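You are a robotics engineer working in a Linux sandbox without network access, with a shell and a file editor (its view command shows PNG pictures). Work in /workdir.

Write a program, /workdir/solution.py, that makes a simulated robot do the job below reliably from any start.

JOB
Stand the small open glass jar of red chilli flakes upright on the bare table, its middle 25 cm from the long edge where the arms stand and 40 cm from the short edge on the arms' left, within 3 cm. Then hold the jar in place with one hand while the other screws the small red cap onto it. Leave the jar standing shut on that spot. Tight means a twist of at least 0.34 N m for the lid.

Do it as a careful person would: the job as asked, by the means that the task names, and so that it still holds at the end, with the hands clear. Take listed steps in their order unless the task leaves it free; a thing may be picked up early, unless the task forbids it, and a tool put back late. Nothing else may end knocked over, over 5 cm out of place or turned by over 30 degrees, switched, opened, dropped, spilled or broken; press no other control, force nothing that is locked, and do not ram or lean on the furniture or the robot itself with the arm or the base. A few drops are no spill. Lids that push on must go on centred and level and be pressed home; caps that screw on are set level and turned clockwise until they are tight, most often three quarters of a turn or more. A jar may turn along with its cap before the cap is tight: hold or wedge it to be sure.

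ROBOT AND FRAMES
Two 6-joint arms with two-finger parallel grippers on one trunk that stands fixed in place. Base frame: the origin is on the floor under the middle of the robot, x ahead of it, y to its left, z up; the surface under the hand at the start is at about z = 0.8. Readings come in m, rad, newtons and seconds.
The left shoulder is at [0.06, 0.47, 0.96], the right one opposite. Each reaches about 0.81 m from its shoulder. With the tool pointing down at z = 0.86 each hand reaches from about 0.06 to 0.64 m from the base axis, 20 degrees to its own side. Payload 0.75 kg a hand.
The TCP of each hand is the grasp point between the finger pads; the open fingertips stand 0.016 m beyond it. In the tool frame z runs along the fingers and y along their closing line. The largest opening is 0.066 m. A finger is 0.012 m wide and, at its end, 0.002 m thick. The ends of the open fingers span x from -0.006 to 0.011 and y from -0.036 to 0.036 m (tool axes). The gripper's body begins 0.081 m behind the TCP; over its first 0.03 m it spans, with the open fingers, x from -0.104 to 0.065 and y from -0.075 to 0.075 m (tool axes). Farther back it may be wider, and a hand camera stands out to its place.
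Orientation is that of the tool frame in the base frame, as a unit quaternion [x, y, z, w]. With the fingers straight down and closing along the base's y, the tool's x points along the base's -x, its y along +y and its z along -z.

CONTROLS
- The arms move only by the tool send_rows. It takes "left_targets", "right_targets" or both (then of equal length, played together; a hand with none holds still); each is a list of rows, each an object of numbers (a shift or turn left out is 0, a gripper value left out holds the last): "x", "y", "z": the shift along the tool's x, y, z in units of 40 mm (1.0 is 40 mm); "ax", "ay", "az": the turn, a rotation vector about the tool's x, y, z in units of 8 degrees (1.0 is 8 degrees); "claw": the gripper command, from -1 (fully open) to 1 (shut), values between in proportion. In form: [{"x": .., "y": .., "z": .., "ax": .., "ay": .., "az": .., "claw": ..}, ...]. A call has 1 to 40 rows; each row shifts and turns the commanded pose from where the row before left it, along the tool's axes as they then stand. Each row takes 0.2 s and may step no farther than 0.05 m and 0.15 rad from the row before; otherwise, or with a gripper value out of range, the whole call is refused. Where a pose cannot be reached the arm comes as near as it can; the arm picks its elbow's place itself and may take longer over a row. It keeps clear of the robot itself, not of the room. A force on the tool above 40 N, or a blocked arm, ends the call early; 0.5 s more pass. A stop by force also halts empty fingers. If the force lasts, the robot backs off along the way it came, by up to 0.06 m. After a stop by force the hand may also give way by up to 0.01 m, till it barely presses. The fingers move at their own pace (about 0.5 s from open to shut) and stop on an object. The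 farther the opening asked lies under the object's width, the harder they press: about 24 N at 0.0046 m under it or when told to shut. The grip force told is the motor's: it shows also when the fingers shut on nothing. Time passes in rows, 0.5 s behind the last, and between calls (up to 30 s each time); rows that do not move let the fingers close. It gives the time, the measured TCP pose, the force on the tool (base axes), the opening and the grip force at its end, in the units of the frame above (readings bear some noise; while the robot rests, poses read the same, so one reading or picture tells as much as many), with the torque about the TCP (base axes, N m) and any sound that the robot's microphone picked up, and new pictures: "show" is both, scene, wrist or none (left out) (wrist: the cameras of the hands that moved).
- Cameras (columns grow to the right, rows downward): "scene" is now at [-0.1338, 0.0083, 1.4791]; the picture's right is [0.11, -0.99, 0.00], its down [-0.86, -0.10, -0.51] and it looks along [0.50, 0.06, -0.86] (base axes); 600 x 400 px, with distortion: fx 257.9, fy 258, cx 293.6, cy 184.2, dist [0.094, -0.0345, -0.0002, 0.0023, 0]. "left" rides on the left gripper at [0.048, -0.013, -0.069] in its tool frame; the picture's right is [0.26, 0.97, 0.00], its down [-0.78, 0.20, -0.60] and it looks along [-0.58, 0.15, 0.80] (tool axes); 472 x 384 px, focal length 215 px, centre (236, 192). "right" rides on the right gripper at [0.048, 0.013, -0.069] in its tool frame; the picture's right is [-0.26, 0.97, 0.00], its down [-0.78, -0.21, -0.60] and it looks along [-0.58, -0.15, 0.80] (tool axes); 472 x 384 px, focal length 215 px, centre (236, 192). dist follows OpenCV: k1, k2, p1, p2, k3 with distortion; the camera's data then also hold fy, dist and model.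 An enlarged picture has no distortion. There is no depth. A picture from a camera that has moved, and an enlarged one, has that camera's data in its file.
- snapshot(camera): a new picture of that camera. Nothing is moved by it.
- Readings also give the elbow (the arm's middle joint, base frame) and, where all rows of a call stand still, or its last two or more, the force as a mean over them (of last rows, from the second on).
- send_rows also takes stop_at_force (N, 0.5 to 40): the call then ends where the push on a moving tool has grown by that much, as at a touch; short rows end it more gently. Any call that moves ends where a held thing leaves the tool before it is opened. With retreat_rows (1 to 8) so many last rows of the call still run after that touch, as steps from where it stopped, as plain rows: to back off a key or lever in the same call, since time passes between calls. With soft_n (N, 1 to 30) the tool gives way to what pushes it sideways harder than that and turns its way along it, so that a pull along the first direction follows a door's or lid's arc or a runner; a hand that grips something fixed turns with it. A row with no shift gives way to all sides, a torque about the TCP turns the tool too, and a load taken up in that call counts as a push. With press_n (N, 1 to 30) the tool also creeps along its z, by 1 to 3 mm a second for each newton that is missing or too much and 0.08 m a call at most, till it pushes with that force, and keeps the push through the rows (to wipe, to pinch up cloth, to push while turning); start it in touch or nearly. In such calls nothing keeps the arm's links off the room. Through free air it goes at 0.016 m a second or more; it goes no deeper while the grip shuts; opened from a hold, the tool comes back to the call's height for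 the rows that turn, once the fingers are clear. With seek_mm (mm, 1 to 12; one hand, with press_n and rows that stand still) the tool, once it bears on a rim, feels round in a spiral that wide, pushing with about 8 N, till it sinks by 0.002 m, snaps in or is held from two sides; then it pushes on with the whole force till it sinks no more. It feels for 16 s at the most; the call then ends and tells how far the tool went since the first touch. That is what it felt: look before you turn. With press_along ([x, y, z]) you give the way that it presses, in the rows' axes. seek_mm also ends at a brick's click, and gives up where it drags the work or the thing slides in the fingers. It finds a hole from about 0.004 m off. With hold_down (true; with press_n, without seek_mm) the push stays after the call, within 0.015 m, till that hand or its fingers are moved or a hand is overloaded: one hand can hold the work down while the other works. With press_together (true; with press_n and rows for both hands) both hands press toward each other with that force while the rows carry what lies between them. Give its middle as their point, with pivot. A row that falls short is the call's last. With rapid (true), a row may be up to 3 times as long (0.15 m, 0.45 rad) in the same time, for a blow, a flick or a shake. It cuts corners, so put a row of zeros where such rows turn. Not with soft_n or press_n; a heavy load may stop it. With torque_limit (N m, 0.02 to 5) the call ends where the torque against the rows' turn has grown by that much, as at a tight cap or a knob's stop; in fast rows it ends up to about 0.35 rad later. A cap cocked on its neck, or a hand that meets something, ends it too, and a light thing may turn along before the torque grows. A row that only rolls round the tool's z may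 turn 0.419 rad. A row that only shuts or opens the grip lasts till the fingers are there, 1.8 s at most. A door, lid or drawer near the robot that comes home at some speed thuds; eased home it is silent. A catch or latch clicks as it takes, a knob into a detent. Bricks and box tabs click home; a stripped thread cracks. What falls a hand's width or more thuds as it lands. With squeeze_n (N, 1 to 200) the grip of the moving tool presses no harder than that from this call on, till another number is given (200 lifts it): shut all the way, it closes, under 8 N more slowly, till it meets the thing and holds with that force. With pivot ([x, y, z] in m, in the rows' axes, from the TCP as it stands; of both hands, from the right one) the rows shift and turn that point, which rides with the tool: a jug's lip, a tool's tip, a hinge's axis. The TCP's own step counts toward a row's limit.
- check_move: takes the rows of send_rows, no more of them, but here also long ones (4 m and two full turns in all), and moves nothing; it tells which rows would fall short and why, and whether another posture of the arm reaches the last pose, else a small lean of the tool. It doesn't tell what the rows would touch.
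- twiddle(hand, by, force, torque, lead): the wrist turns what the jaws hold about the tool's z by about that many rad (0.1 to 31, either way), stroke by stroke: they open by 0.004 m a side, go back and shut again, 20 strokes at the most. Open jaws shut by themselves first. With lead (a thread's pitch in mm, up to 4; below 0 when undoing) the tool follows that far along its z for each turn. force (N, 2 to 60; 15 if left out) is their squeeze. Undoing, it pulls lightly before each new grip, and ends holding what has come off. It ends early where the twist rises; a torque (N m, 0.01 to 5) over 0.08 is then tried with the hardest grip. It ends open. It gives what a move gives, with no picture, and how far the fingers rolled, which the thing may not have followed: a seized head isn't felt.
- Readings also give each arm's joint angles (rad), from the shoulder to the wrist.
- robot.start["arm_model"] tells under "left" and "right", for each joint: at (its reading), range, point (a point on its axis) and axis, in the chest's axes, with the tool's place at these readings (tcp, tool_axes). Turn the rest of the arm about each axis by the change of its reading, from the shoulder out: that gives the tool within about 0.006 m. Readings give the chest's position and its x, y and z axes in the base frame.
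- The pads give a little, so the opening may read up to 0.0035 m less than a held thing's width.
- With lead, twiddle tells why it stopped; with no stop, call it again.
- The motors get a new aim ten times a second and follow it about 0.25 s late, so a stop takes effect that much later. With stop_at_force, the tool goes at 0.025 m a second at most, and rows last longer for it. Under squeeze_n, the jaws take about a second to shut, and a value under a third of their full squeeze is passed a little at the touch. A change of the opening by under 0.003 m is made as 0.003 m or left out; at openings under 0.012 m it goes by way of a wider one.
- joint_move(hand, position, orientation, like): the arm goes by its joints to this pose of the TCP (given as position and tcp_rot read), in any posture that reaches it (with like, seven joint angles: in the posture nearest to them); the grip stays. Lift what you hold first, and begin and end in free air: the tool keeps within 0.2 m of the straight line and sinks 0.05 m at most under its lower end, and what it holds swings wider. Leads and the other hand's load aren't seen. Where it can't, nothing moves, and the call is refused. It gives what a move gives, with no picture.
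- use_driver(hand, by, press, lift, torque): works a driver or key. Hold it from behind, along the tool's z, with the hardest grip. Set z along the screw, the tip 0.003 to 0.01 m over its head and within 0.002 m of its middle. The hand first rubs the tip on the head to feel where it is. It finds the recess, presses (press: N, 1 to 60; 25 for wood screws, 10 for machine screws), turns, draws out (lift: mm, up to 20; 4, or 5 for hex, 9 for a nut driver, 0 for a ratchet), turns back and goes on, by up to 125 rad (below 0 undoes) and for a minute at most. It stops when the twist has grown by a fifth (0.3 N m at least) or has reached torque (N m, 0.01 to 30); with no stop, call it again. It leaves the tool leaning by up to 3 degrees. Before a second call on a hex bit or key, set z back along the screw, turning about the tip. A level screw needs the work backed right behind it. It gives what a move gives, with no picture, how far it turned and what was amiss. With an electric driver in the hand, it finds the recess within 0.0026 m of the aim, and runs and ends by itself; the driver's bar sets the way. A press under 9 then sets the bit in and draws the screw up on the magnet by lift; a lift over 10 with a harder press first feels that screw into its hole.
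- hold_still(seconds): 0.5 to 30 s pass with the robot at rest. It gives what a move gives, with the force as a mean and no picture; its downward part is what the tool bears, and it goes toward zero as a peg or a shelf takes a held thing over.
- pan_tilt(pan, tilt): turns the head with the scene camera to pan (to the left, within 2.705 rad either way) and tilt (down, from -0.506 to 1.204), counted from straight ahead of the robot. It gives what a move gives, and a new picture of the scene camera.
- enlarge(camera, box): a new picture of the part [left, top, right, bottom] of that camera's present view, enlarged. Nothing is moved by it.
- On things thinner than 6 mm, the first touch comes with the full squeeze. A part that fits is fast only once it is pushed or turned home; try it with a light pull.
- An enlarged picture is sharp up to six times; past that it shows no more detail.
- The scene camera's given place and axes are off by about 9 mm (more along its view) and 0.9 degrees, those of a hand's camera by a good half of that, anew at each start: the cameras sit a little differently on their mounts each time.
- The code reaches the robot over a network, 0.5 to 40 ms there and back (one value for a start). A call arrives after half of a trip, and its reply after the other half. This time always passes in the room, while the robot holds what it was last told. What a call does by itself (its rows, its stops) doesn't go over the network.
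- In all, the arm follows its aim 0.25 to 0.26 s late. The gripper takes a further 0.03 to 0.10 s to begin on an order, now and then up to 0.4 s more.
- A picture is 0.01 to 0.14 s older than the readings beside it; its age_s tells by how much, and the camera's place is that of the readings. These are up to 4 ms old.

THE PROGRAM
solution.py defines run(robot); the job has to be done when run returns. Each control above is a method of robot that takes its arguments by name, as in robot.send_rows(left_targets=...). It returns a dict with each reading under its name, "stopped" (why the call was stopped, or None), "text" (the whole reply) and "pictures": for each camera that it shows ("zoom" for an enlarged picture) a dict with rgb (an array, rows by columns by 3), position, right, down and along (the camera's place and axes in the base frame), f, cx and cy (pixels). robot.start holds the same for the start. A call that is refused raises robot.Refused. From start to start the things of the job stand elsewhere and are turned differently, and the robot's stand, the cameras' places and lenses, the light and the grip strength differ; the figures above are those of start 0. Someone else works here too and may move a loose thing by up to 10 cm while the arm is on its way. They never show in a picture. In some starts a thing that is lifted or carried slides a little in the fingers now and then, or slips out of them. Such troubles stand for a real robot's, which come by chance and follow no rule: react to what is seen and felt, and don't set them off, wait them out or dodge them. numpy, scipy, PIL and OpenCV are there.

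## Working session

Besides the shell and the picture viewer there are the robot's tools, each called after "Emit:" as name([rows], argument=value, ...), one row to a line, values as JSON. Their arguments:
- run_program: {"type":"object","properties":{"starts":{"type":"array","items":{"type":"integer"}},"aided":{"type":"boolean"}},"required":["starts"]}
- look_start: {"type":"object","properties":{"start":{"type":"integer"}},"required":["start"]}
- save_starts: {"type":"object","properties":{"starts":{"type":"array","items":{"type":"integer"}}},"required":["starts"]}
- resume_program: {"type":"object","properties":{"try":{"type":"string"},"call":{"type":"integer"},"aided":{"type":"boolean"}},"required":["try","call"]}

Start 0 reads:
time: 0.0
left_position: [0.347, 0.0707, 1.0136]
left_tcp_rot: [0.0, 1.0, 0.006, -0.003]
left_wrist_force: [0.1, 0.4, -0.4]
left_torque: [-0.07, -0.01, 0.01]
left_finger_gap: 0.066
left_grasp_force: 0.0
left_joint angles: [0.949, 0.496, 0.0, 1.016, -0.002, 1.644, 0.948]
left_elbow: [0.1741, 0.3109, 1.1959]
right_position: [0.3344, -0.2515, 1.0852]
right_tcp_rot: [-0.001, 1.0, -0.003, -0.003]
right_wrist_force: [-0.1, 0.7, -0.3]
right_torque: [0.0, 0.03, 0.01]
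right_finger_gap: 0.066
right_grasp_force: 0.2
right_joint angles: [0.672, -0.019, 0.0, 1.51, 0.0, 1.66, 0.668]
right_elbow: [0.102, -0.437, 1.2611]
chest position: [-0.0001, -0.0, 0.96]
chest axes: [[1.0, -0.0002, 0.0], [0.0002, 1.0, 0.0], [0.0, 0.0, 1.0]]
head pan, tilt: [0.112, 1.038]
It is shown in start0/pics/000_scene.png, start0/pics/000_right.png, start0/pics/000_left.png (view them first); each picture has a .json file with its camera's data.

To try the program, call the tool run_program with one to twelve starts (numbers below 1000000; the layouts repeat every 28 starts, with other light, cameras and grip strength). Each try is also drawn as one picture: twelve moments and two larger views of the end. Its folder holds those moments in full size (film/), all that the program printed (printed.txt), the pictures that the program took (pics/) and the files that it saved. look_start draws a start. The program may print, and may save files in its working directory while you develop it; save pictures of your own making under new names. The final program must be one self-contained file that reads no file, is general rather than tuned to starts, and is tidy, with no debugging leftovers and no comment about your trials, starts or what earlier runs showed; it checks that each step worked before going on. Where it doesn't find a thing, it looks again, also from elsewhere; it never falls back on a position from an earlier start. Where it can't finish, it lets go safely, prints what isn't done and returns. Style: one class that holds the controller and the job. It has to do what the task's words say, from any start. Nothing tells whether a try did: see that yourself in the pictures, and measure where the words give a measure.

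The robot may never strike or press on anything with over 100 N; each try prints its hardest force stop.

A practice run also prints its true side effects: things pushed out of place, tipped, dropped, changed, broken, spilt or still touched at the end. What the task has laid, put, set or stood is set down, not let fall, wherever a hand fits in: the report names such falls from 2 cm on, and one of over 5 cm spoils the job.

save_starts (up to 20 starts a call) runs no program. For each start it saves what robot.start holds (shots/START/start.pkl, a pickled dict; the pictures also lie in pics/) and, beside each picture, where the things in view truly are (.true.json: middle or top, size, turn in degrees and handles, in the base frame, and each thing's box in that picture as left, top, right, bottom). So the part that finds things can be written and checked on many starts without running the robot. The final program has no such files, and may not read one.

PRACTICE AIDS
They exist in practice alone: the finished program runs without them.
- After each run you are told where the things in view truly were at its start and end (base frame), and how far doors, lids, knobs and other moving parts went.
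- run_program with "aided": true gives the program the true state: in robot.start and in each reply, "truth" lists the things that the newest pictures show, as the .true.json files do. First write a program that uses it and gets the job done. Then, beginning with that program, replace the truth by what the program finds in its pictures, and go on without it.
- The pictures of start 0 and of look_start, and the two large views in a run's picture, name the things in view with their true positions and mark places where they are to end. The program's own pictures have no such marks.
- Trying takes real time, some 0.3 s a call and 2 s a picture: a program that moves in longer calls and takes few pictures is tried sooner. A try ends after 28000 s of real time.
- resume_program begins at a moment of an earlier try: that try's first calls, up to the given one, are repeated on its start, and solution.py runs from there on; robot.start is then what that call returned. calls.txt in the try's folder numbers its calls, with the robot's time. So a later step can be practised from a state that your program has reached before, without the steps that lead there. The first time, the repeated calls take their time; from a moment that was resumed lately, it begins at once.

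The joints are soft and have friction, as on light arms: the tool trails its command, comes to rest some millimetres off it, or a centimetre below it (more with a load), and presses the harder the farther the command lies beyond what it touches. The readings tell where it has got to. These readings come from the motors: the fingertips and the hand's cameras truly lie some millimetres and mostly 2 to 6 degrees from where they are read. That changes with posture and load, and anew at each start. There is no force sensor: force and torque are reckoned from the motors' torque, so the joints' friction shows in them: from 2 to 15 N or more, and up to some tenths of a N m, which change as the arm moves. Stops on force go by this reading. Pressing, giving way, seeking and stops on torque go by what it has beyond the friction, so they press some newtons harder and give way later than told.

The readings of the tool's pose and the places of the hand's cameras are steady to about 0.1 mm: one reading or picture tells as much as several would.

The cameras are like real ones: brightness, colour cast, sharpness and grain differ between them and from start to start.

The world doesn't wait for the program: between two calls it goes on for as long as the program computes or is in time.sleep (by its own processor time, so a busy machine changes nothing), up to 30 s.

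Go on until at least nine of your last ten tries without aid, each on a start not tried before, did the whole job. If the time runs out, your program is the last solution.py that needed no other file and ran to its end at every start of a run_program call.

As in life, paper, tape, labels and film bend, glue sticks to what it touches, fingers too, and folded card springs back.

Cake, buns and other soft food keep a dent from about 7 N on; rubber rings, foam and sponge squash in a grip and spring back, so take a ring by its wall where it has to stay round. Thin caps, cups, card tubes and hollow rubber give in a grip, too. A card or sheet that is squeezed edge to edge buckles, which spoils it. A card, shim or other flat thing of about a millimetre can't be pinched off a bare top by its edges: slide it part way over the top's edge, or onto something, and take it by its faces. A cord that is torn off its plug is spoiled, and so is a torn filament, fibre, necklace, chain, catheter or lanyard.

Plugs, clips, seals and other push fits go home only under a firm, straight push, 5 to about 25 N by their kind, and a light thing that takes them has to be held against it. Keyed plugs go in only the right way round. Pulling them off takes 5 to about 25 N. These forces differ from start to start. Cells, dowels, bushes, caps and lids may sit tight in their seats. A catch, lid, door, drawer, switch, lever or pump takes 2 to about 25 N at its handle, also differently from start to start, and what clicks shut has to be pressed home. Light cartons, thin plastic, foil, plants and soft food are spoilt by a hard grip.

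```bash
cd /workdir && ls -laR . | head -50 && cat start0/pics/*.json && nproc && free -g && python3 -c "import cv2, scipy, numpy; print(cv2.__version__, scipy.__version__, numpy.__version__)"
```

```text
.:
total 16
drwxr-xr-x  4 agent agent 4096 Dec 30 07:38 .
drwxr-xr-x 22 root  root  4096 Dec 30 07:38 ..
drwxr-xr-x  2 agent agent 4096 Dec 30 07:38 pics
drwxr-xr-x  3 agent agent 4096 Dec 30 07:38 start0

./pics:
total 8
drwxr-xr-x 2 agent agent 4096 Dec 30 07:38 .
drwxr-xr-x 4 agent agent 4096 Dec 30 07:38 ..

./start0:
total 12
drwxr-xr-x 3 agent agent 4096 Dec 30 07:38 .
drwxr-xr-x 4 agent agent 4096 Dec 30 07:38 ..
drwxr-xr-x 2 agent agent 4096 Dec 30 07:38 pics

./start0/pics:
total 760
drwxr-xr-x 2 agent agent   4096 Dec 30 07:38 .
drwxr-xr-x 3 agent agent   4096 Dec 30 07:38 ..
-rw-r--r-- 1 agent agent    195 Jan  1  1970 000_left.json
-rw-r--r-- 1 agent agent 229476 Jan  1  1970 000_left.png
-rw-r--r-- 1 agent agent    198 Jan  1  1970 000_right.json
-rw-r--r-- 1 agent agent 244656 Jan  1  1970 000_right.png
-rw-r--r-- 1 agent agent    276 Jan  1  1970 000_scene.json
-rw-r--r-- 1 agent agent 278014 Jan  1  1970 000_scene.png
{"position": [0.2986, 0.0577, 1.0822], "right": [-0.254, 0.9671, 0.0132], "down": [0.7805, 0.197, 0.5933], "along": [0.5712, 0.161, -0.8049], "f": 215.1, "cx": 236.0, "cy": 192.0, "age_s": 0.096}{"position": [0.2866, -0.2387, 1.1549], "right": [0.2551, 0.9669, -0.0095], "down": [0.7802, -0.2, 0.5926], "along": [0.5711, -0.1586, -0.8054], "f": 215.1, "cx": 236.0, "cy": 192.0, "age_s": 0.115}{"position": [-0.1338, 0.0083, 1.4791], "right": [0.1116, -0.9938, 0.0], "down": [-0.8566, -0.0962, -0.5069], "along": [0.5037, 0.0566, -0.862], "f": 257.9, "cx": 293.6, "cy": 184.2, "fy": 258.0, "dist": [0.094, -0.0345, -0.0002, 0.0023, 0], "model": "radial",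 "age_s": 0.089}2
               total        used        free      shared  buff/cache   available
Mem:               3           0           3           0           0           3
Swap:              0           0           0
4.12.0 1.16.1 2.3.5
```

View /workdir/start0/pics/000_scene.png

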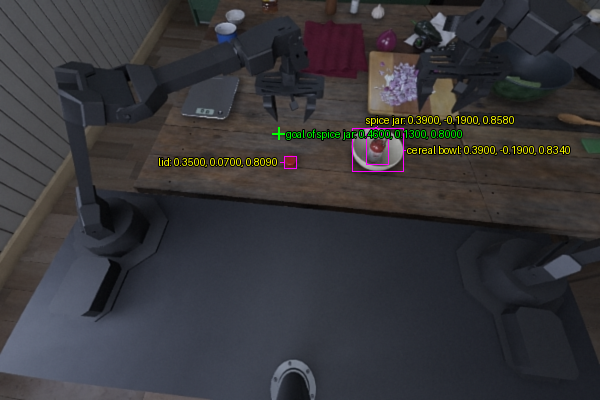

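View /workdir/start0/pics/000_left.png

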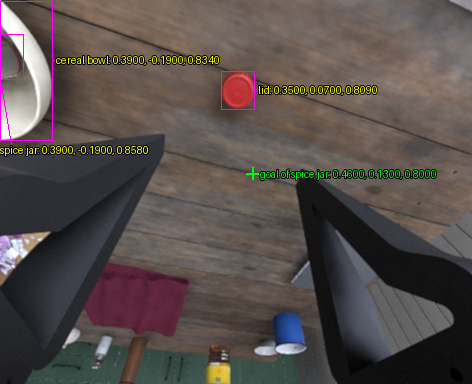

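View /workdir/start0/pics/000_right.png

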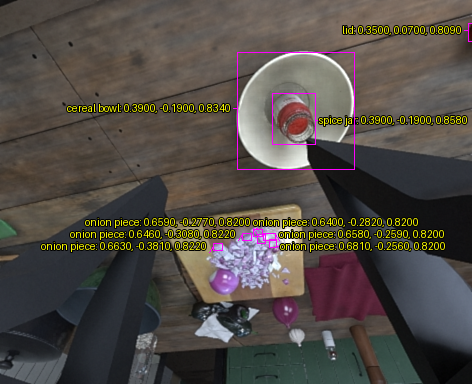

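Emit:
save_starts(starts=[0,1,2,3,4,5,6,7,8,9,10,11,12,13,14,15,16,17,18,19])

```text
shots/0: start.pkl, pics/000_scene.true.json, pics/000_right.true.json, pics/000_left.true.json
shots/1: start.pkl, pics/000_scene.true.json, pics/000_right.true.json, pics/000_left.true.json
shots/2: start.pkl, pics/000_scene.true.json, pics/000_right.true.json, pics/000_left.true.json
shots/3: start.pkl, pics/000_scene.true.json, pics/000_right.true.json, pics/000_left.true.json
shots/4: start.pkl, pics/000_scene.true.json, pics/000_right.true.json, pics/000_left.true.json
shots/5: start.pkl, pics/000_scene.true.json, pics/000_right.true.json, pics/000_left.true.json
shots/6: start.pkl, pics/000_scene.true.json, pics/000_right.true.json, pics/000_left.true.json
shots/7: start.pkl, pics/000_scene.true.json, pics/000_right.true.json, pics/000_left.true.json
shots/8: start.pkl, pics/000_scene.true.json, pics/000_right.true.json, pics/000_left.true.json
shots/9: start.pkl, pics/000_scene.true.json, pics/000_right.true.json, pics/000_left.true.json
shots/10: start.pkl, pics/000_scene.true.json, pics/000_right.true.json, pics/000_left.true.json
shots/11: start.pkl, pics/000_scene.true.json, pics/000_right.true.json, pics/000_left.true.json
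shots/12: start.pkl, pics/000_scene.true.json, pics/000_right.true.json, pics/000_left.true.json
shots/13: start.pkl, pics/000_scene.true.json, pics/000_right.true.json, pics/000_left.true.json
shots/14: start.pkl, pics/000_scene.true.json, pics/000_right.true.json, pics/000_left.true.json
shots/15: start.pkl, pics/000_scene.true.json, pics/000_right.true.json, pics/000_left.true.json
shots/16: start.pkl, pics/000_scene.true.json, pics/000_right.true.json, pics/000_left.true.json
shots/17: start.pkl, pics/000_scene.true.json, pics/000_right.true.json, pics/000_left.true.json
shots/18: start.pkl, pics/000_scene.true.json, pics/000_right.true.json, pics/000_left.true.json
shots/19: start.pkl, pics/000_scene.true.json, pics/000_right.true.json, pics/000_left.true.json
```

Emit:
save_starts(starts=[20,21,22,23,24,25,26,27,28,29,30,31,32,33,34,35,36,37,38,39])

```text
shots/20: start.pkl, pics/000_scene.true.json, pics/000_right.true.json, pics/000_left.true.json
shots/21: start.pkl, pics/000_scene.true.json, pics/000_right.true.json, pics/000_left.true.json
shots/22: start.pkl, pics/000_scene.true.json, pics/000_right.true.json, pics/000_left.true.json
shots/23: start.pkl, pics/000_scene.true.json, pics/000_right.true.json, pics/000_left.true.json
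shots/24: start.pkl, pics/000_scene.true.json, pics/000_right.true.json, pics/000_left.true.json
shots/25: start.pkl, pics/000_scene.true.json, pics/000_right.true.json, pics/000_left.true.json
shots/26: start.pkl, pics/000_scene.true.json, pics/000_right.true.json, pics/000_left.true.json
shots/27: start.pkl, pics/000_scene.true.json, pics/000_right.true.json, pics/000_left.true.json
shots/28: start.pkl, pics/000_scene.true.json, pics/000_right.true.json, pics/000_left.true.json
shots/29: start.pkl, pics/000_scene.true.json, pics/000_right.true.json, pics/000_left.true.json
shots/30: start.pkl, pics/000_scene.true.json, pics/000_right.true.json, pics/000_left.true.json
shots/31: start.pkl, pics/000_scene.true.json, pics/000_right.true.json, pics/000_left.true.json
shots/32: start.pkl, pics/000_scene.true.json, pics/000_right.true.json, pics/000_left.true.json
shots/33: start.pkl, pics/000_scene.true.json, pics/000_right.true.json, pics/000_left.true.json
shots/34: start.pkl, pics/000_scene.true.json, pics/000_right.true.json, pics/000_left.true.json
shots/35: start.pkl, pics/000_scene.true.json, pics/000_right.true.json, pics/000_left.true.json
shots/36: start.pkl, pics/000_scene.true.json, pics/000_right.true.json, pics/000_left.true.json
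shots/37: start.pkl, pics/000_scene.true.json, pics/000_right.true.json, pics/000_left.true.json
shots/38: start.pkl, pics/000_scene.true.json, pics/000_right.true.json, pics/000_left.true.json
shots/39: start.pkl, pics/000_scene.true.json, pics/000_right.true.json, pics/000_left.true.json
```

```bash
cd /workdir && ls shots/0 shots/0/pics && cat shots/0/pics/*.true.json && python3 -c "
import pickle
d=pickle.load(open('shots/0/start.pkl','rb'))
for k,v in d.items():
    if k=='pictures':
        for c,p in v.items():
            print(c,{a:(b.shape if hasattr(b,'shape') and b.ndim==3 else b) for a,b in p.items()})
    else: print(k,repr(v))
"
```

```text
shots/0:
pics
start.pkl

shots/0/pics:
000_left.json
000_left.png
000_left.true.json
000_right.json
000_right.png
000_right.true.json
000_scene.json
000_scene.png
000_scene.true.json
{"time_s": 0.0, "things": [{"name": "spice jar", "centre": [0.39, -0.19, 0.858], "size": [0.043, 0.043, 0.1], "yaw": -90.0, "tilt": 0, "foot_top_z": [0.808, 0.908], "box": [0, 34, 23, 79]}, {"name": "plank table", "top": [0.77, -0.39, 0.8], "size": [1.78, 1.06], "yaw": -90.0}, {"name": "lid", "centre": [0.35, 0.07, 0.809], "size": [0.039, 0.039, 0.018], "yaw": -90.0, "tilt": 0, "foot_top_z": [0.8, 0.818], "box": [221, 71, 254, 109]}, {"name": "cereal bowl", "centre": [0.39, -0.19, 0.834], "size": [0.15, 0.148, 0.068], "yaw": -90.0, "tilt": 0, "foot_top_z": [0.8, 0.868], "box": [0, 1, 52, 140]}, {"name": "onion piece", "centre": [0.64, -0.282, 0.82], "size": [0.017, 0.023, 0.003], "yaw": 49.0, "tilt": 0, "foot_top_z": [0.818, 0.821]}, {"name": "onion piece", "centre": [0.646, -0.308, 0.822], "size": [0.024, 0.016, 0.009], "yaw": -90.0, "tilt": 0, "foot_top_z": [0.818, 0.827]}, {"name": "onion piece", "centre": [0.658, -0.259, 0.82], "size":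 [0.025, 0.027, 0.004], "yaw": 47.0, "tilt": 0, "foot_top_z": [0.818, 0.822]}, {"name": "onion piece", "centre": [0.659, -0.277, 0.82], "size": [0.016, 0.027, 0.005], "yaw": -90.0, "tilt": 0, "foot_top_z": [0.818, 0.823]}, {"name": "onion piece", "centre": [0.681, -0.256, 0.82], "size": [0.023, 0.028, 0.004], "yaw": -149.0, "tilt": 0, "foot_top_z": [0.818, 0.822]}, {"name": "onion piece", "centre": [0.663, -0.381, 0.822], "size": [0.023, 0.01, 0.009], "yaw": -90.0, "tilt": 0, "foot_top_z": [0.818, 0.827]}]}{"time_s": 0.0, "things": [{"name": "spice jar", "centre": [0.39, -0.19, 0.858], "size": [0.043, 0.043, 0.1], "yaw": -90.0, "tilt": 0, "foot_top_z": [0.808, 0.908], "box": [272, 93, 315, 144]}, {"name": "plank table", "top": [0.77, -0.39, 0.8], "size": [1.78, 1.06], "yaw": -90.0}, {"name": "lid", "centre": [0.35, 0.07, 0.809], "size": [0.039, 0.039, 0.018], "yaw": -90.0, "tilt": 0, "foot_top_z": [0.8, 0.818], "box": [468, 23, 472, 41]}, {"name": "cereal bowl", "centre": [0.39, -0.19, 0.834], "size": [0.15, 0.148, 0.068], "yaw": -90.0, "tilt": 0, "foot_top_z": [0.8, 0.868], "box": [237, 52, 354, 169]}, {"name": "onion piece", "centre": [0.64, -0.282, 0.82], "size": [0.017, 0.023, 0.003], "yaw": 49.0, "tilt": 0, "foot_top_z": [0.818, 0.821], "box": [253, 229, 262, 236]}, {"name": "onion piece", "centre": [0.646, -0.308, 0.822], "size": [0.024, 0.016, 0.009], "yaw": -90.0, "tilt": 0, "foot_top_z": [0.818, 0.827], "box": [242, 233, 251, 240]}, {"name": "onion piece", "centre": [0.658, -0.259, 0.82], "size": [0.025, 0.027, 0.004], "yaw": 47.0, "tilt": 0, "foot_top_z": [0.818, 0.822], "box": [263, 233, 275, 240]}, {"name": "onion piece", "centre": [0.659, -0.277, 0.82], "size": [0.016, 0.027, 0.005], "yaw": -90.0, "tilt": 0, "foot_top_z": [0.818, 0.823], "box": [257, 234, 265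, 243]}, {"name": "onion piece", "centre": [0.681, -0.256, 0.82], "size": [0.023, 0.028, 0.004], "yaw": -149.0, "tilt": 0, "foot_top_z": [0.818, 0.822], "box": [269, 239, 276, 247]}, {"name": "onion piece", "centre": [0.663, -0.381, 0.822], "size": [0.023, 0.01, 0.009], "yaw": -90.0, "tilt": 0, "foot_top_z": [0.818, 0.827], "box": [213, 243, 222, 250]}]}{"time_s": 0.0, "things": [{"name": "spice jar", "centre": [0.39, -0.19, 0.858], "size": [0.043, 0.043, 0.1], "yaw": -90.0, "tilt": 0, "foot_top_z": [0.808, 0.908], "box": [366, 134, 388, 164]}, {"name": "plank table", "top": [0.77, -0.39, 0.8], "size": [1.78, 1.06], "yaw": -90.0}, {"name": "lid", "centre": [0.35, 0.07, 0.809], "size": [0.039, 0.039, 0.018], "yaw": -90.0, "tilt": 0, "foot_top_z": [0.8, 0.818], "box": [284, 156, 296, 168]}, {"name": "cereal bowl", "centre": [0.39, -0.19, 0.834], "size": [0.15, 0.148, 0.068], "yaw": -90.0, "tilt": 0, "foot_top_z": [0.8, 0.868], "box": [352, 128, 403, 171]}, {"name": "onion piece", "centre": [0.64, -0.282, 0.82], "size": [0.017, 0.023, 0.003], "yaw": 49.0, "tilt": 0, "foot_top_z": [0.818, 0.821]}, {"name": "onion piece", "centre": [0.646, -0.308, 0.822], "size": [0.024, 0.016, 0.009], "yaw": -90.0, "tilt": 0, "foot_top_z": [0.818, 0.827]}, {"name": "onion piece", "centre": [0.658, -0.259, 0.82], "size": [0.025, 0.027, 0.004], "yaw": 47.0, "tilt": 0, "foot_top_z": [0.818, 0.822]}, {"name": "onion piece", "centre": [0.659, -0.277, 0.82], "size": [0.016, 0.027, 0.005], "yaw": -90.0, "tilt": 0, "foot_top_z": [0.818, 0.823]}, {"name": "onion piece", "centre": [0.681, -0.256, 0.82], "size": [0.023, 0.028, 0.004], "yaw": -149.0, "tilt": 0, "foot_top_z": [0.818, 0.822]}, {"name": "onion piece", "centre": [0.663, -0.381, 0.822], "size": [0.023, 0.01, 0.009], "yaw": -90.0, "tilt": 0,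 "foot_top_z": [0.818, 0.827]}]}stopped None
text 'time: 0.0\nleft_position: [0.347, 0.0707, 1.0136]\nleft_tcp_rot: [0.0, 1.0, 0.006, -0.003]\nleft_wrist_force: [0.1, 0.4, -0.4]\nleft_torque: [-0.07, -0.01, 0.01]\nleft_finger_gap: 0.066\nleft_grasp_force: 0.0\nleft_joint angles: [0.949, 0.496, 0.0, 1.016, -0.002, 1.644, 0.948]\nleft_elbow: [0.1741, 0.3109, 1.1959]\nright_position: [0.3344, -0.2515, 1.0852]\nright_tcp_rot: [-0.001, 1.0, -0.003, -0.003]\nright_wrist_force: [-0.1, 0.7, -0.3]\nright_torque: [0.0, 0.03, 0.01]\nright_finger_gap: 0.066\nright_grasp_force: 0.2\nright_joint angles: [0.672, -0.019, 0.0, 1.51, 0.0, 1.66, 0.668]\nright_elbow: [0.102, -0.437, 1.2611]\nchest position: [-0.0001, -0.0, 0.96]\nchest axes: [[1.0, -0.0002, 0.0], [0.0002, 1.0, 0.0], [0.0, 0.0, 1.0]]\nhead pan, tilt: [0.112, 1.038]'
time 0.0
left_position [0.347, 0.0707, 1.0136]
left_tcp_rot [0.0, 1.0, 0.006, -0.003]
left_wrist_force [0.1, 0.4, -0.4]
left_torque [-0.07, -0.01, 0.01]
left_finger_gap 0.066
left_grasp_force 0.0
left_joint angles [0.949, 0.496, 0.0, 1.016, -0.002, 1.644, 0.948]
left_elbow [0.1741, 0.3109, 1.1959]
right_position [0.3344, -0.2515, 1.0852]
right_tcp_rot [-0.001, 1.0, -0.003, -0.003]
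right_wrist_force [-0.1, 0.7, -0.3]
right_torque [0.0, 0.03, 0.01]
right_finger_gap 0.066
right_grasp_force 0.2
right_joint angles [0.672, -0.019, 0.0, 1.51, 0.0, 1.66, 0.668]
right_elbow [0.102, -0.437, 1.2611]
chest position [-0.0001, -0.0, 0.96]
chest axes [[1.0, -0.0002, 0.0], [0.0002, 1.0, 0.0], [0.0, 0.0, 1.0]]
head pan, tilt [0.112, 1.038]
scene {'position': array([-0.1338,  0.0083,  1.4791]), 'right': array([ 0.1116, -0.9938,  0.    ]), 'down': array([-0.8566, -0.0962, -0.5069]), 'along': array([ 0.5037,  0.0566, -0.862 ]), 'f': 257.9, 'cx': 293.6, 'cy': 184.2, 'fy': 258.0, 'dist': array([ 0.094 , -0.0345, -0.0002,  0.0023,  0.    ]), 'model': 'radial', 'age_s': 0.089, 'rgb': (400, 600, 3)}
right {'position': array([ 0.2866, -0.2387,  1.1549]), 'right': array([ 0.2551,  0.9669, -0.0095]), 'down': array([ 0.7802, -0.2   ,  0.5926]), 'along': array([ 0.5711, -0.1586, -0.8054]), 'f': 215.1, 'cx': 236.0, 'cy': 192.0, 'age_s': 0.115, 'rgb': (384, 472, 3)}
left {'position': array([0.2986, 0.0577, 1.0822]), 'right': array([-0.254 ,  0.9671,  0.0132]), 'down': array([0.7805, 0.197 , 0.5933]), 'along': array([ 0.5712,  0.161 , -0.8049]), 'f': 215.1, 'cx': 236.0, 'cy': 192.0, 'age_s': 0.096, 'rgb': (384, 472, 3)}
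arm_model {'left': {'at': [0.94859, 0.4955, 0.00017, 1.01648, -0.0014, 1.64462, 0.94754], 'range': [[-3.05433, 3.05433], [-1.81514, 1.22173], [0.0, 0.0], [0.03491, 3.10669], [-3.05433, 3.05433], [-1.8326, 2.19911], [-3.05433, 3.05433]], 'point': [[0.06, 0.47, -0.0481], [0.06, 0.47, 0.0], [0.06, 0.47, 0.0], [0.1737, 0.3115, 0.2356], [0.29, 0.1493, 0.2474], [0.3482, 0.0681, 0.2532], [0.3474, 0.0695, 0.1485]], 'axis': [[0.0, 0.0, -1.0], [0.8126, 0.5828, 0.0], [0.0, 0.0, 0.0], [0.8126, 0.5828, 0.0], [-0.5818, 0.8112, -0.0588], [0.8126, 0.5828, 0.0015], [0.0076, -0.0131, 0.9999]], 'slides': [False, False, False, False, False, False, False], 'tcp': [0.3468, 0.0707, 0.0535], 'tool_axes': [[-1.0, 0.0002, 0.0068], [0.0003, 0.9999, 0.0131], [-0.0068, 0.0131, -0.9999]]}, 'right': {'at': [0.67248, -0.01937, 0.0, 1.51041, -0.00017, 1.66033, 0.66916], 'range': [[-3.05433, 3.05433], [-1.81514, 1.22173], [0.0, 0.0], [0.03491, 3.10669], [-3.05433, 3.05433], [-1.8326, 2.19911], [-3.05433, 3.05433]], 'point': [[0.06, -0.47, -0.048], [0.06, -0.47, 0.0], [0.06, -0.47, 0.0], [0.102, -0.4365, 0.3011], [0.258, -0.3123, 0.317], [0.336, -0.2502, 0.325], [0.3352, -0.2509, 0.2202]], 'axis': [[0.0, 0.0, 1.0], [-0.623, 0.7823, 0.0], [0.0, 0.0, 0.0], [-0.623, 0.7823, 0.0], [0.7798, 0.621, 0.0796], [-0.6229, 0.7823, -0.0003], [-0.0075, -0.0063, -1.0]], 'slides': [False, False, False, False, False, False, False], 'tcp': [0.3345, -0.2515, 0.1252], 'tool_axes': [[-1.0, -0.0026, 0.0068], [-0.0026, 1.0, -0.0063], [-0.0068, -0.0063, -1.0]]}}
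```

```bash
cd /workdir && mkdir -p dev && cat > dev/summ.py <<'E'
import json,pickle,numpy as np
for s in range(40):
    d=pickle.load(open(f'shots/{s}/start.pkl','rb'))
    t=json.load(open(f'shots/{s}/pics/000_scene.true.json'))['things']
    o=[]
    for th in t:
        if th['name']=='onion piece': continue
        if 'top' in th: o.append(f"{th['name']} {th['top']} {th['size']} {th['yaw']}")
        else: o.append(f"{th['name']} {th['centre']} {th['size']} y{th['yaw']} t{th['tilt']}")
    print(s,'L',d['left_position'],'R',d['right_position'],d['head pan, tilt'],d['chest position'])
    for x in o: print('    ',x)
E
python3 dev/summ.py
```

```text
0 L [0.347, 0.0707, 1.0136] R [0.3344, -0.2515, 1.0852] [0.112, 1.038] [-0.0001, -0.0, 0.96]
     spice jar [0.39, -0.19, 0.858] [0.043, 0.043, 0.1] y-90.0 t0
     plank table [0.77, -0.39, 0.8] [1.78, 1.06] -90.0
     lid [0.35, 0.07, 0.809] [0.039, 0.039, 0.018] y-90.0 t0
     cereal bowl [0.39, -0.19, 0.834] [0.15, 0.148, 0.068] y-90.0 t0Traceback (most recent call last):
  File "/workdir/dev/summ.py", line 9, in <module>
    else: o.append(f"{th['name']} {th['centre']} {th['size']} y{th['yaw']} t{th['tilt']}")
                                                  ~~^^^^^^^^
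KeyError: 'size'
```

```bash
cd /workdir && cat > dev/mont.py <<'E'
import sys,cv2,numpy as np
def mont(files,out,cols,scale=1.0,labels=None):
    ims=[cv2.imread(f) if isinstance(f,str) else f for f in files]
    ims=[cv2.resize(i,None,fx=scale,fy=scale,interpolation=cv2.INTER_AREA if scale<1 else cv2.INTER_CUBIC) for i in ims]
    h=max(i.shape[0] for i in ims);w=max(i.shape[1] for i in ims)
    rows=(len(ims)+cols-1)//cols
    M=np.zeros((rows*h,cols*w,3),np.uint8)
    for k,i in enumerate(ims):
        r,c=divmod(k,cols);M[r*h:r*h+i.shape[0],c*w:c*w+i.shape[1]]=i
        if labels: cv2.putText(M,str(labels[k]),(c*w+4,r*h+16),cv2.FONT_HERSHEY_SIMPLEX,0.5,(0,255,255),1)
    cv2.imwrite(out,M)
if __name__=='__main__':
    out=sys.argv[1];cols=int(sys.argv[2]);sc=float(sys.argv[3]);fs=sys.argv[4:]
    mont(fs,out,cols,sc,[f.split('/')[-1] for f in fs])
E
python3 -c "
import sys;sys.path.insert(0,'dev')
from mont import mont
for k in range(0,28,9):
    r=list(range(k,min(k+9,40)))
    mont([f'shots/{s}/pics/000_scene.png' for s in r],f'dev/m{k}.png',3,1.0,r)
"
```

```text
(no output)
```

```bash
cd /workdir && cat > dev/summ.py <<'E'
import json,pickle,numpy as np
for s in range(40):
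    d=pickle.load(open(f'shots/{s}/start.pkl','rb'))
    t=json.load(open(f'shots/{s}/pics/000_scene.true.json'))['things']
    o=[]
    for th in t:
        if th['name']=='onion piece': continue
        if 'top' in th: o.append(f"{th['name']} {th['top']} {th['size']} {th['yaw']}")
        else: o.append(f"{th['name']} {th['centre']} {th.get('size')} y{th.get('yaw')} t{th.get('tilt')}")
    print(s,'L',d['left_position'],'R',d['right_position'],d['head pan, tilt'])
    print('    ',' | '.join(o))
E
python3 dev/summ.py | head -60
```

```text
0 L [0.347, 0.0707, 1.0136] R [0.3344, -0.2515, 1.0852] [0.112, 1.038]
     spice jar [0.39, -0.19, 0.858] [0.043, 0.043, 0.1] y-90.0 t0 | plank table [0.77, -0.39, 0.8] [1.78, 1.06] -90.0 | lid [0.35, 0.07, 0.809] [0.039, 0.039, 0.018] y-90.0 t0 | cereal bowl [0.39, -0.19, 0.834] [0.15, 0.148, 0.068] y-90.0 t0
1 L [0.3386, 0.1041, 1.0146] R [0.3495, -0.2283, 1.0159] [0.054, 1.049]
     spice jar [0.39, -0.162, 0.858] [0.043, 0.043, 0.1] y-90.0 t0 | cereal bowl [0.39, -0.162, 0.834] [0.15, 0.148, 0.068] y-90.0 t0 | lid [0.35, 0.07, 0.809] [0.039, 0.039, 0.018] y-90.0 t0 | kitchen scale tare button [0.524, 0.34, 0.819] None yNone tNone
2 L [0.2845, 0.0585, 1.0589] R [0.2773, -0.2207, 1.1345] [0.19, 0.899]
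     spice jar [0.39, -0.223, 0.858] [0.043, 0.043, 0.1] y-90.0 t0 | plank table [0.77, -0.39, 0.8] [1.78, 1.06] -90.0 | lid [0.35, 0.07, 0.809] [0.039, 0.039, 0.018] y-90.0 t0 | cereal bowl [0.39, -0.223, 0.834] [0.15, 0.148, 0.068] y-90.0 t0
3 L [0.288, 0.035, 1.0785] R [0.297, -0.193, 1.1275] [0.25, 0.916]
     spice jar [0.388, -0.16, 0.858] [0.043, 0.043, 0.1] y-90.0 t0 | lid [0.4, 0.02, 0.809] [0.039, 0.039, 0.018] y-90.0 t0 | cereal bowl [0.388, -0.16, 0.834] [0.15, 0.148, 0.068] y-90.0 t0
4 L [0.287, 0.0386, 1.0383] R [0.4036, -0.3282, 1.0933] [-0.045, 0.874]
     spice jar [0.44, -0.261, 0.858] [0.043, 0.043, 0.1] y-90.0 t0 | lid [0.4, 0.07, 0.809] [0.039, 0.039, 0.018] y-90.0 t0 | cereal bowl [0.44, -0.261, 0.834] [0.15, 0.148, 0.068] y-90.0 t0
5 L [0.339, 0.1028, 1.0478] R [0.2909, -0.2026, 1.136] [0.183, 0.796]
     spice jar [0.39, -0.174, 0.858] [0.043, 0.043, 0.1] y-90.0 t0 | plank table [0.77, -0.39, 0.8] [1.78, 1.06] -90.0 | lid [0.35, 0.07, 0.809] [0.039, 0.039, 0.018] y-90.0 t0 | cereal bowl [0.39, -0.174, 0.834] [0.15, 0.148, 0.068] y-90.0 t0
6 L [0.3503, 0.054, 1.0131] R [0.399, -0.2841, 1.0567] [0.056, 0.967]
     spice jar [0.44, -0.253, 0.858] [0.043, 0.043, 0.1] y-90.0 t0 | lid [0.4, 0.07, 0.809] [0.039, 0.039, 0.018] y-90.0 t0 | cereal bowl [0.44, -0.253, 0.834] [0.15, 0.148, 0.068] y-90.0 t0 | kitchen scale tare button [0.574, 0.34, 0.819] None yNone tNone
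7 L [0.336, 0.1121, 1.0145] R [0.3211, -0.1499, 1.0507] [0.326, 1.058]
     spice jar [0.316, -0.11, 0.858] [0.043, 0.043, 0.1] y-90.0 t0 | lid [0.4, 0.07, 0.809] [0.039, 0.039, 0.018] y-90.0 t0 | cereal bowl [0.316, -0.11, 0.834] [0.15, 0.148, 0.068] y-90.0 t0 | kitchen scale tare button [0.574, 0.34, 0.819] None yNone tNone
8 L [0.2859, 0.0468, 1.0663] R [0.286, -0.2087, 1.1458] [0.401, 0.862]
     spice jar [0.42, -0.16, 0.858] [0.043, 0.043, 0.1] y-90.0 t0 | plank table [0.77, -0.44, 0.8] [1.78, 1.06] -90.0 | lid [0.35, 0.02, 0.809] [0.039, 0.039, 0.018] y-90.0 t0 | cereal bowl [0.42, -0.16, 0.834] [0.15, 0.148, 0.068] y-90.0 t0 | kitchen scale tare button [0.524, 0.29, 0.819] None yNone tNone
9 L [0.3529, 0.0331, 1.0132] R [0.3318, -0.3308, 1.1224] [0.176, 1.058]
     spice jar [0.39, -0.268, 0.858] [0.043, 0.043, 0.1] y-90.0 t0 | plank table [0.77, -0.44, 0.8] [1.78, 1.06] -90.0 | lid [0.35, 0.02, 0.809] [0.039, 0.039, 0.018] y-90.0 t0 | cereal bowl [0.39, -0.268, 0.834] [0.15, 0.148, 0.068] y-90.0 t0 | kitchen scale tare button [0.524, 0.29, 0.819] None yNone tNone
10 L [0.287, 0.0423, 1.0636] R [0.3514, -0.2265, 1.081] [0.264, 1.035]
     spice jar [0.44, -0.236, 0.858] [0.043, 0.043, 0.1] y-90.0 t0 | plank table [0.82, -0.39, 0.8] [1.78, 1.06] -90.0 | cereal bowl [0.44, -0.236, 0.834] [0.15, 0.148, 0.068] y-90.0 t0 | lid [0.4, 0.07, 0.809] [0.039, 0.039, 0.018] y-90.0 t0
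11 L [0.2819, 0.0696, 1.0473] R [0.3599, -0.2132, 1.0577] [0.339, 1.007]
     spice jar [0.264, -0.11, 0.858] [0.043, 0.043, 0.1] y-90.0 t0 | lid [0.35, 0.07, 0.809] [0.039, 0.039, 0.018] y-90.0 t0 | cereal bowl [0.264, -0.11, 0.834] [0.15, 0.148, 0.068] y-90.0 t0
12 L [0.2892, -0.0223, 1.0125] R [0.3828, -0.373, 1.1183] [0.096, 1.084]
     spice jar [0.39, -0.312, 0.858] [0.043, 0.043, 0.1] y-90.0 t0 | plank table [0.77, -0.44, 0.8] [1.78, 1.06] -90.0 | lid [0.35, 0.02, 0.809] [0.039, 0.039, 0.018] y-90.0 t0 | cereal bowl [0.39, -0.312, 0.834] [0.15, 0.148, 0.068] y-90.0 t0
13 L [0.2902, 0.0035, 1.0134] R [0.3769, -0.2623, 1.0808] [0.363, 1.115]
     spice jar [0.39, -0.239, 0.858] [0.043, 0.043, 0.1] y-90.0 t0 | plank table [0.77, -0.44, 0.8] [1.78, 1.06] -90.0 | lid [0.35, 0.02, 0.809] [0.039, 0.039, 0.018] y-90.0 t0 | cereal bowl [0.39, -0.239, 0.834] [0.15, 0.148, 0.068] y-90.0 t0
14 L [0.2863, 0.0488, 1.0487] R [0.3248, -0.2634, 1.1275] [0.161, 0.747]
     spice jar [0.39, -0.29, 0.858] [0.043, 0.043, 0.1] y-90.0 t0 | plank table [0.77, -0.39, 0.8] [1.78, 1.06] -90.0 | lid [0.35, 0.07, 0.809] [0.039, 0.039, 0.018] y-90.0 t0 | cereal bowl [0.39, -0.29, 0.834] [0.15, 0.148, 0.068] y-90.0 t0
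15 L [0.3333, 0.12, 1.0359] R [0.2642, -0.1205, 1.0783] [0.283, 1.047]
     spice jar [0.39, -0.061, 0.858] [0.043, 0.043, 0.1] y-90.0 t0 | lid [0.35, 0.07, 0.809] [0.039, 0.039, 0.018] y-90.0 t0 | cereal bowl [0.39, -0.061, 0.834] [0.15, 0.148, 0.068] y-90.0 t0
16 L [0.2791, 0.0787, 1.051] R [0.3003, -0.1878, 1.1312] [0.117, 0.969]
     spice jar [0.39, -0.126, 0.858] [0.043, 0.043, 0.1] y-90.0 t0 | lid [0.35, 0.02, 0.809] [0.039, 0.039, 0.018] y-90.0 t0 | cereal bowl [0.39, -0.126, 0.834] [0.15, 0.148, 0.068] y-90.0 t0 | kitchen scale tare button [0.524, 0.29, 0.819] None yNone tNone
17 L [0.2824, 0.0678, 1.0563] R [0.3989, -0.2707, 1.0632] [0.002, 0.808]
     spice jar [0.336, -0.16, 0.858] [0.043, 0.043, 0.1] y-90.0 t0 | lid [0.35, 0.02, 0.809] [0.039, 0.039, 0.018] y-90.0 t0 | cereal bowl [0.336, -0.16, 0.834] [0.15, 0.148, 0.068] y-90.0 t0
18 L [0.3482, 0.065, 1.0142] R [0.416, -0.3796, 1.0357] [0.068, 0.792]
     spice jar [0.39, -0.2, 0.858] [0.043, 0.043, 0.1] y-90.0 t0 | plank table [0.77, -0.44, 0.8] [1.78, 1.06] -90.0 | lid [0.35, 0.02, 0.809] [0.039, 0.039, 0.018] y-90.0 t0 | cereal bowl [0.39, -0.2, 0.834] [0.15, 0.148, 0.068] y-90.0 t0
19 L [0.3482, 0.0664, 1.0136] R [0.3649, -0.204, 1.0152] [0.339, 1.012]
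     spice jar [0.433, -0.16, 0.858] [0.043, 0.043, 0.1] y-90.0 t0 | plank table [0.77, -0.44, 0.8] [1.78, 1.06] -90.0 | cereal bowl [0.433, -0.16, 0.834] [0.15, 0.148, 0.068] y-90.0 t0 | lid [0.35, 0.02, 0.809] [0.039, 0.039, 0.018] y-90.0 t0
20 L [0.2873, 0.0419, 1.0784] R [0.3928, -0.3468, 1.0641] [0.166, 0.77]
     spice jar [0.39, -0.219, 0.858] [0.043, 0.043, 0.1] y-90.0 t0 | plank table [0.77, -0.39, 0.8] [1.78, 1.06] -90.0 | cereal bowl [0.39, -0.219, 0.834] [0.15, 0.148, 0.068] y-90.0 t0 | lid [0.35, 0.07, 0.809] [0.039, 0.039, 0.018] y-90.0 t0
21 L [0.2759, 0.0886, 1.0823] R [0.3144, -0.1641, 1.0777] [0.459, 0.723]
     spice jar [0.44, -0.066, 0.858] [0.043, 0.043, 0.1] y-90.0 t0 | plank table [0.82, -0.39, 0.8] [1.78, 1.06] -90.0 | lid [0.4, 0.07, 0.809] [0.039, 0.039, 0.018] y-90.0 t0 | cereal bowl [0.44, -0.066, 0.834] [0.15, 0.148, 0.068] y-90.0 t0
22 L [0.2897, 0.0116, 1.0445] R [0.3013, -0.2908, 1.139] [0.236, 0.958]
     spice jar [0.39, -0.277, 0.858] [0.043, 0.043, 0.1] y-90.0 t0 | plank table [0.77, -0.39, 0.8] [1.78, 1.06] -90.0 | lid [0.35, 0.07, 0.809] [0.039, 0.039, 0.018] y-90.0 t0 | cereal bowl [0.39, -0.277, 0.834] [0.15, 0.148, 0.068] y-90.0 t0
23 L [0.3534, 0.022, 1.013] R [0.4041, -0.4443, 1.0889] [0.002, 0.82]
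     spice jar [0.39, -0.294, 0.858] [0.043, 0.043, 0.1] y-90.0 t0 | plank table [0.77, -0.44, 0.8] [1.78, 1.06] -90.0 | lid [0.35, 0.02, 0.809] [0.039, 0.039, 0.018] y-90.0 t0 | cereal bowl [0.39, -0.294, 0.834] [0.15, 0.148, 0.068] y-90.0 t0
24 L [0.2802, 0.0771, 1.0732] R [0.3267, -0.2612, 1.0824] [0.267, 1.047]
     spice jar [0.455, -0.16, 0.858] [0.043, 0.043, 0.1] y-90.0 t0 | plank table [0.77, -0.44, 0.8] [1.78, 1.06] -90.0 | lid [0.35, 0.02, 0.809] [0.039, 0.039, 0.018] y-90.0 t0 | cereal bowl [0.455, -0.16, 0.834] [0.15, 0.148, 0.068] y-90.0 t0 | kitchen scale tare button [0.524, 0.29, 0.819] None yNone tNone
25 L [0.3482, 0.0654, 1.0135] R [0.3412, -0.3168, 1.0651] [0.358, 0.93]
     spice jar [0.39, -0.258, 0.858] [0.043, 0.043, 0.1] y-90.0 t0 | plank table [0.77, -0.39, 0.8] [1.78, 1.06] -90.0 | lid [0.35, 0.07, 0.809] [0.039, 0.039, 0.018] y-90.0 t0 | cereal bowl [0.39, -0.258, 0.834] [0.15, 0.148, 0.068] y-90.0 t0
26 L [0.3488, 0.0619, 1.0131] R [0.3349, -0.3402, 1.1165] [0.089, 0.763]
     spice jar [0.44, -0.291, 0.858] [0.043, 0.043, 0.1] y-90.0 t0 | plank table [0.82, -0.39, 0.8] [1.78, 1.06] -90.0 | lid [0.4, 0.07, 0.809] [0.039, 0.039, 0.018] y-90.0 t0 | cereal bowl [0.44, -0.291, 0.834] [0.15, 0.148, 0.068] y-90.0 t0 | kitchen scale tare button [0.574, 0.34, 0.819] None yNone tNone
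27 L [0.3443, 0.0813, 1.0139] R [0.345, -0.2366, 1.0564] [0.098, 0.885]
     spice jar [0.39, -0.119, 0.858] [0.043, 0.043, 0.1] y-90.0 t0 | plank table [0.77, -0.44, 0.8] [1.78, 1.06] -90.0 | lid [0.35, 0.02, 0.809] [0.039, 0.039, 0.018] y-90.0 t0 | cereal bowl [0.39, -0.119, 0.834] [0.15, 0.148, 0.068] y-90.0 t0 | kitchen scale tare button [0.524, 0.29, 0.819] None yNone tNone | kitchen scale [0.61, 0.345, 0.809] [0.17, 0.22, 0.018] y-90.0 t0
28 L [0.3413, 0.0947, 1.0139] R [0.2871, -0.2076, 1.1336] [0.339, 0.831]
     spice jar [0.39, -0.19, 0.858] [0.043, 0.043, 0.1] y-90.0 t0 | plank table [0.77, -0.39, 0.8] [1.78, 1.06] -90.0 | lid [0.35, 0.07, 0.809] [0.039, 0.039, 0.018] y-90.0 t0 | cereal bowl [0.39, -0.19, 0.834] [0.15, 0.148, 0.068] y-90.0 t0
29 L [0.2792, 0.0792, 1.0839] R [0.3534, -0.2226, 1.06] [0.339, 0.742]
     spice jar [0.39, -0.162, 0.858] [0.043, 0.043, 0.1] y-90.0 t0 | cereal bowl [0.39, -0.162, 0.834] [0.15, 0.148, 0.068] y-90.0 t0 | lid [0.35, 0.07, 0.809] [0.039, 0.039, 0.018] y-90.0 t0
```

View /workdir/dev/m0.png

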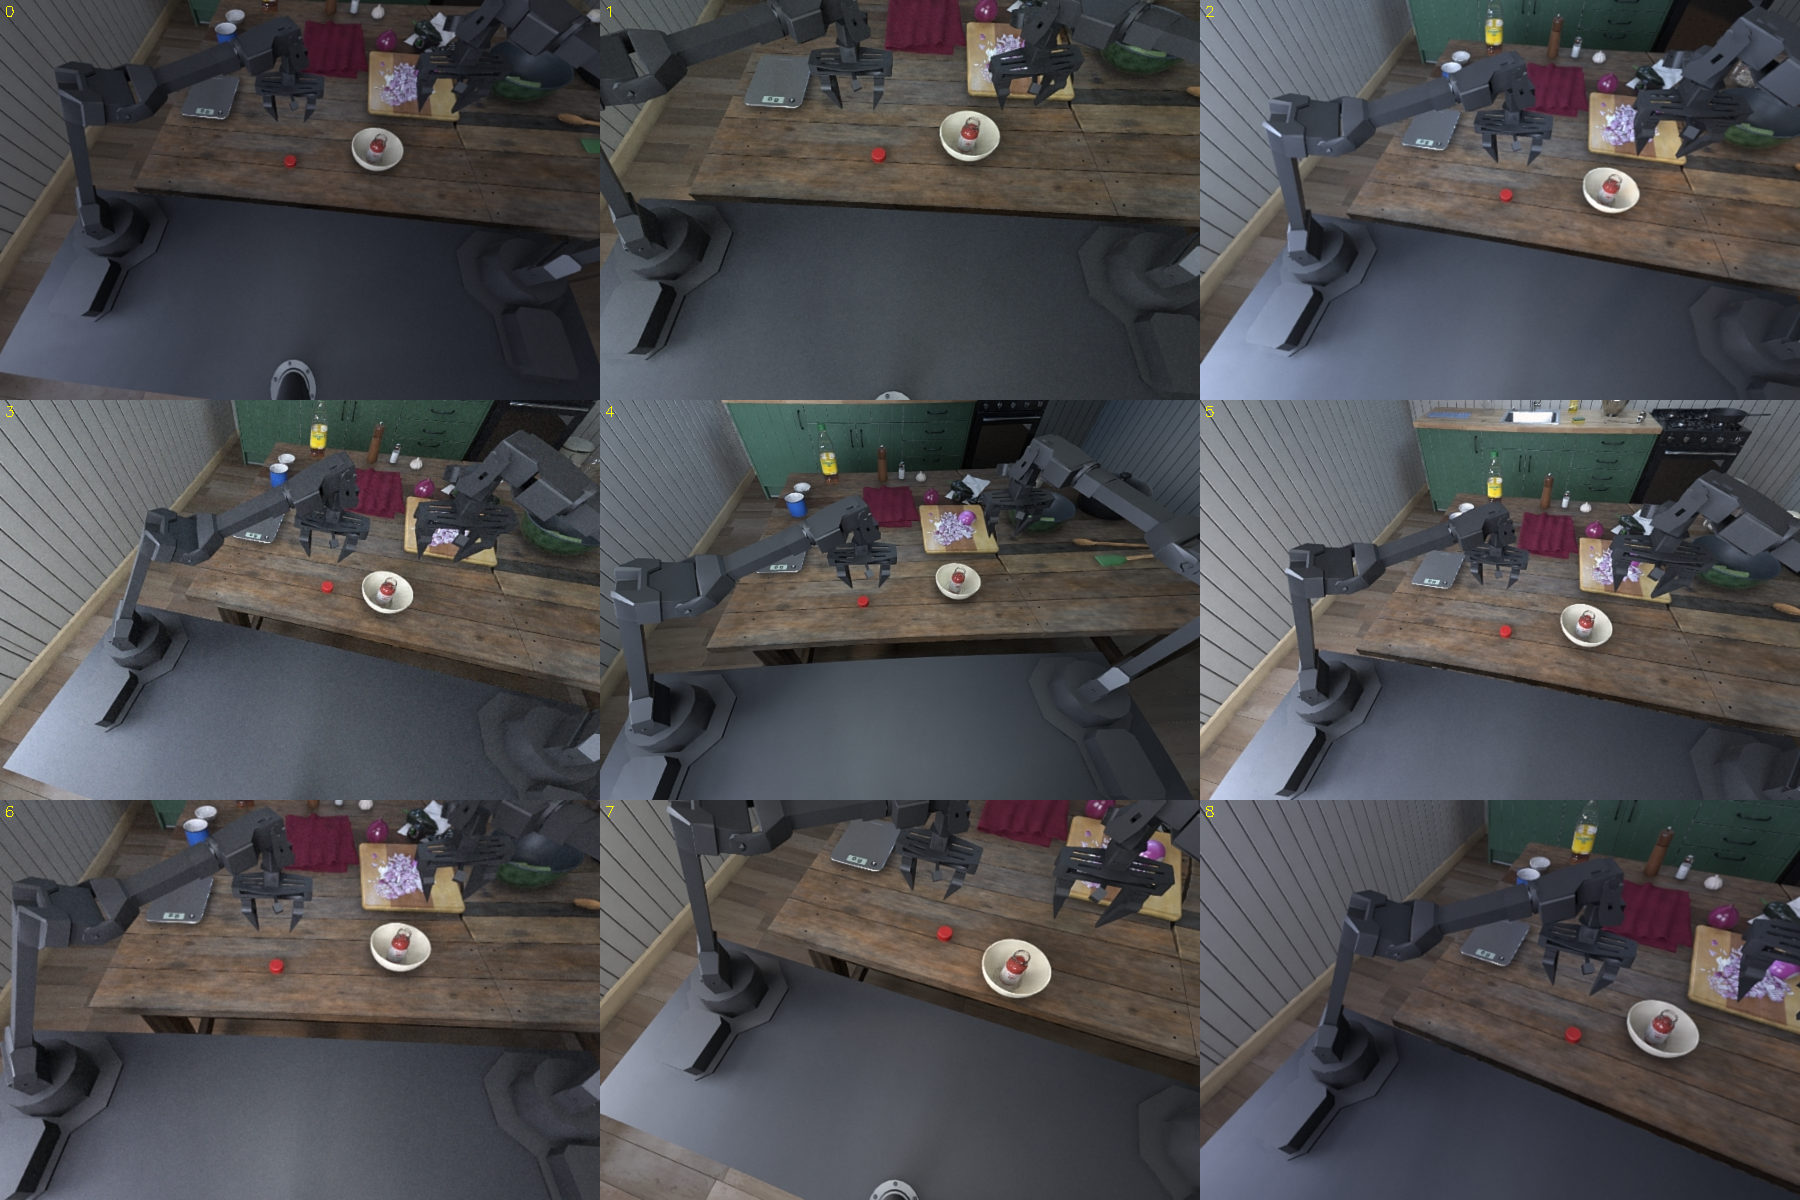

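```bash
cd /workdir && cat > dev/ortho.py <<'E'
import pickle,cv2,numpy as np,sys
def project(p,P):
    P=np.asarray(P,float)-p['position']
    x=P@p['right'];y=P@p['down'];z=P@p['along']
    x=x/z;y=y/z
    if 'dist' in p and p['dist'] is not None:
        k1,k2,p1,p2,k3=p['dist'];r2=x*x+y*y
        k=1+k1*r2+k2*r2*r2+k3*r2**3
        x,y=x*k+2*p1*x*y+p2*(r2+2*x*x),y*k+p1*(r2+2*y*y)+2*p2*x*y
    return np.stack([p['f']*x+p['cx'],p.get('fy',p['f'])*y+p['cy']],-1)
def ortho(p,z=0.8,x0=0.1,x1=0.8,y0=-0.5,y1=0.7,res=0.002):
    xs=np.arange(x1,x0,-res);ys=np.arange(y1,y0,-res)
    X,Y=np.meshgrid(xs,ys,indexing='ij')
    uv=project(p,np.stack([X,Y,np.full_like(X,z)],-1)).astype(np.float32)
    im=cv2.remap(p['rgb'],uv[...,0],uv[...,1],cv2.INTER_CUBIC)
    return im,xs,ys
if __name__=='__main__':
    from mont import mont
    ims=[]
    for s in map(int,sys.argv[1:]):
        d=pickle.load(open(f'shots/{s}/start.pkl','rb'))
        im,xs,ys=ortho(d['pictures']['scene'])
        im=im[...,::-1].copy()
        for x in (0.21,0.24,0.26,0.29):
            r=int((0.8-x)/0.002); im[r,::6]=(0,255,255)
        for y in (0.45,0.48,0.5,0.53):
            c=int((0.7-y)/0.002); im[::6,c]=(0,255,255)
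        ims.append(im)
    mont(ims,'dev/o.png',3,1.0,sys.argv[1:])
E
python3 dev/ortho.py 0 1 2 3 4 5 6 7 8
```

```text
(no output)
```

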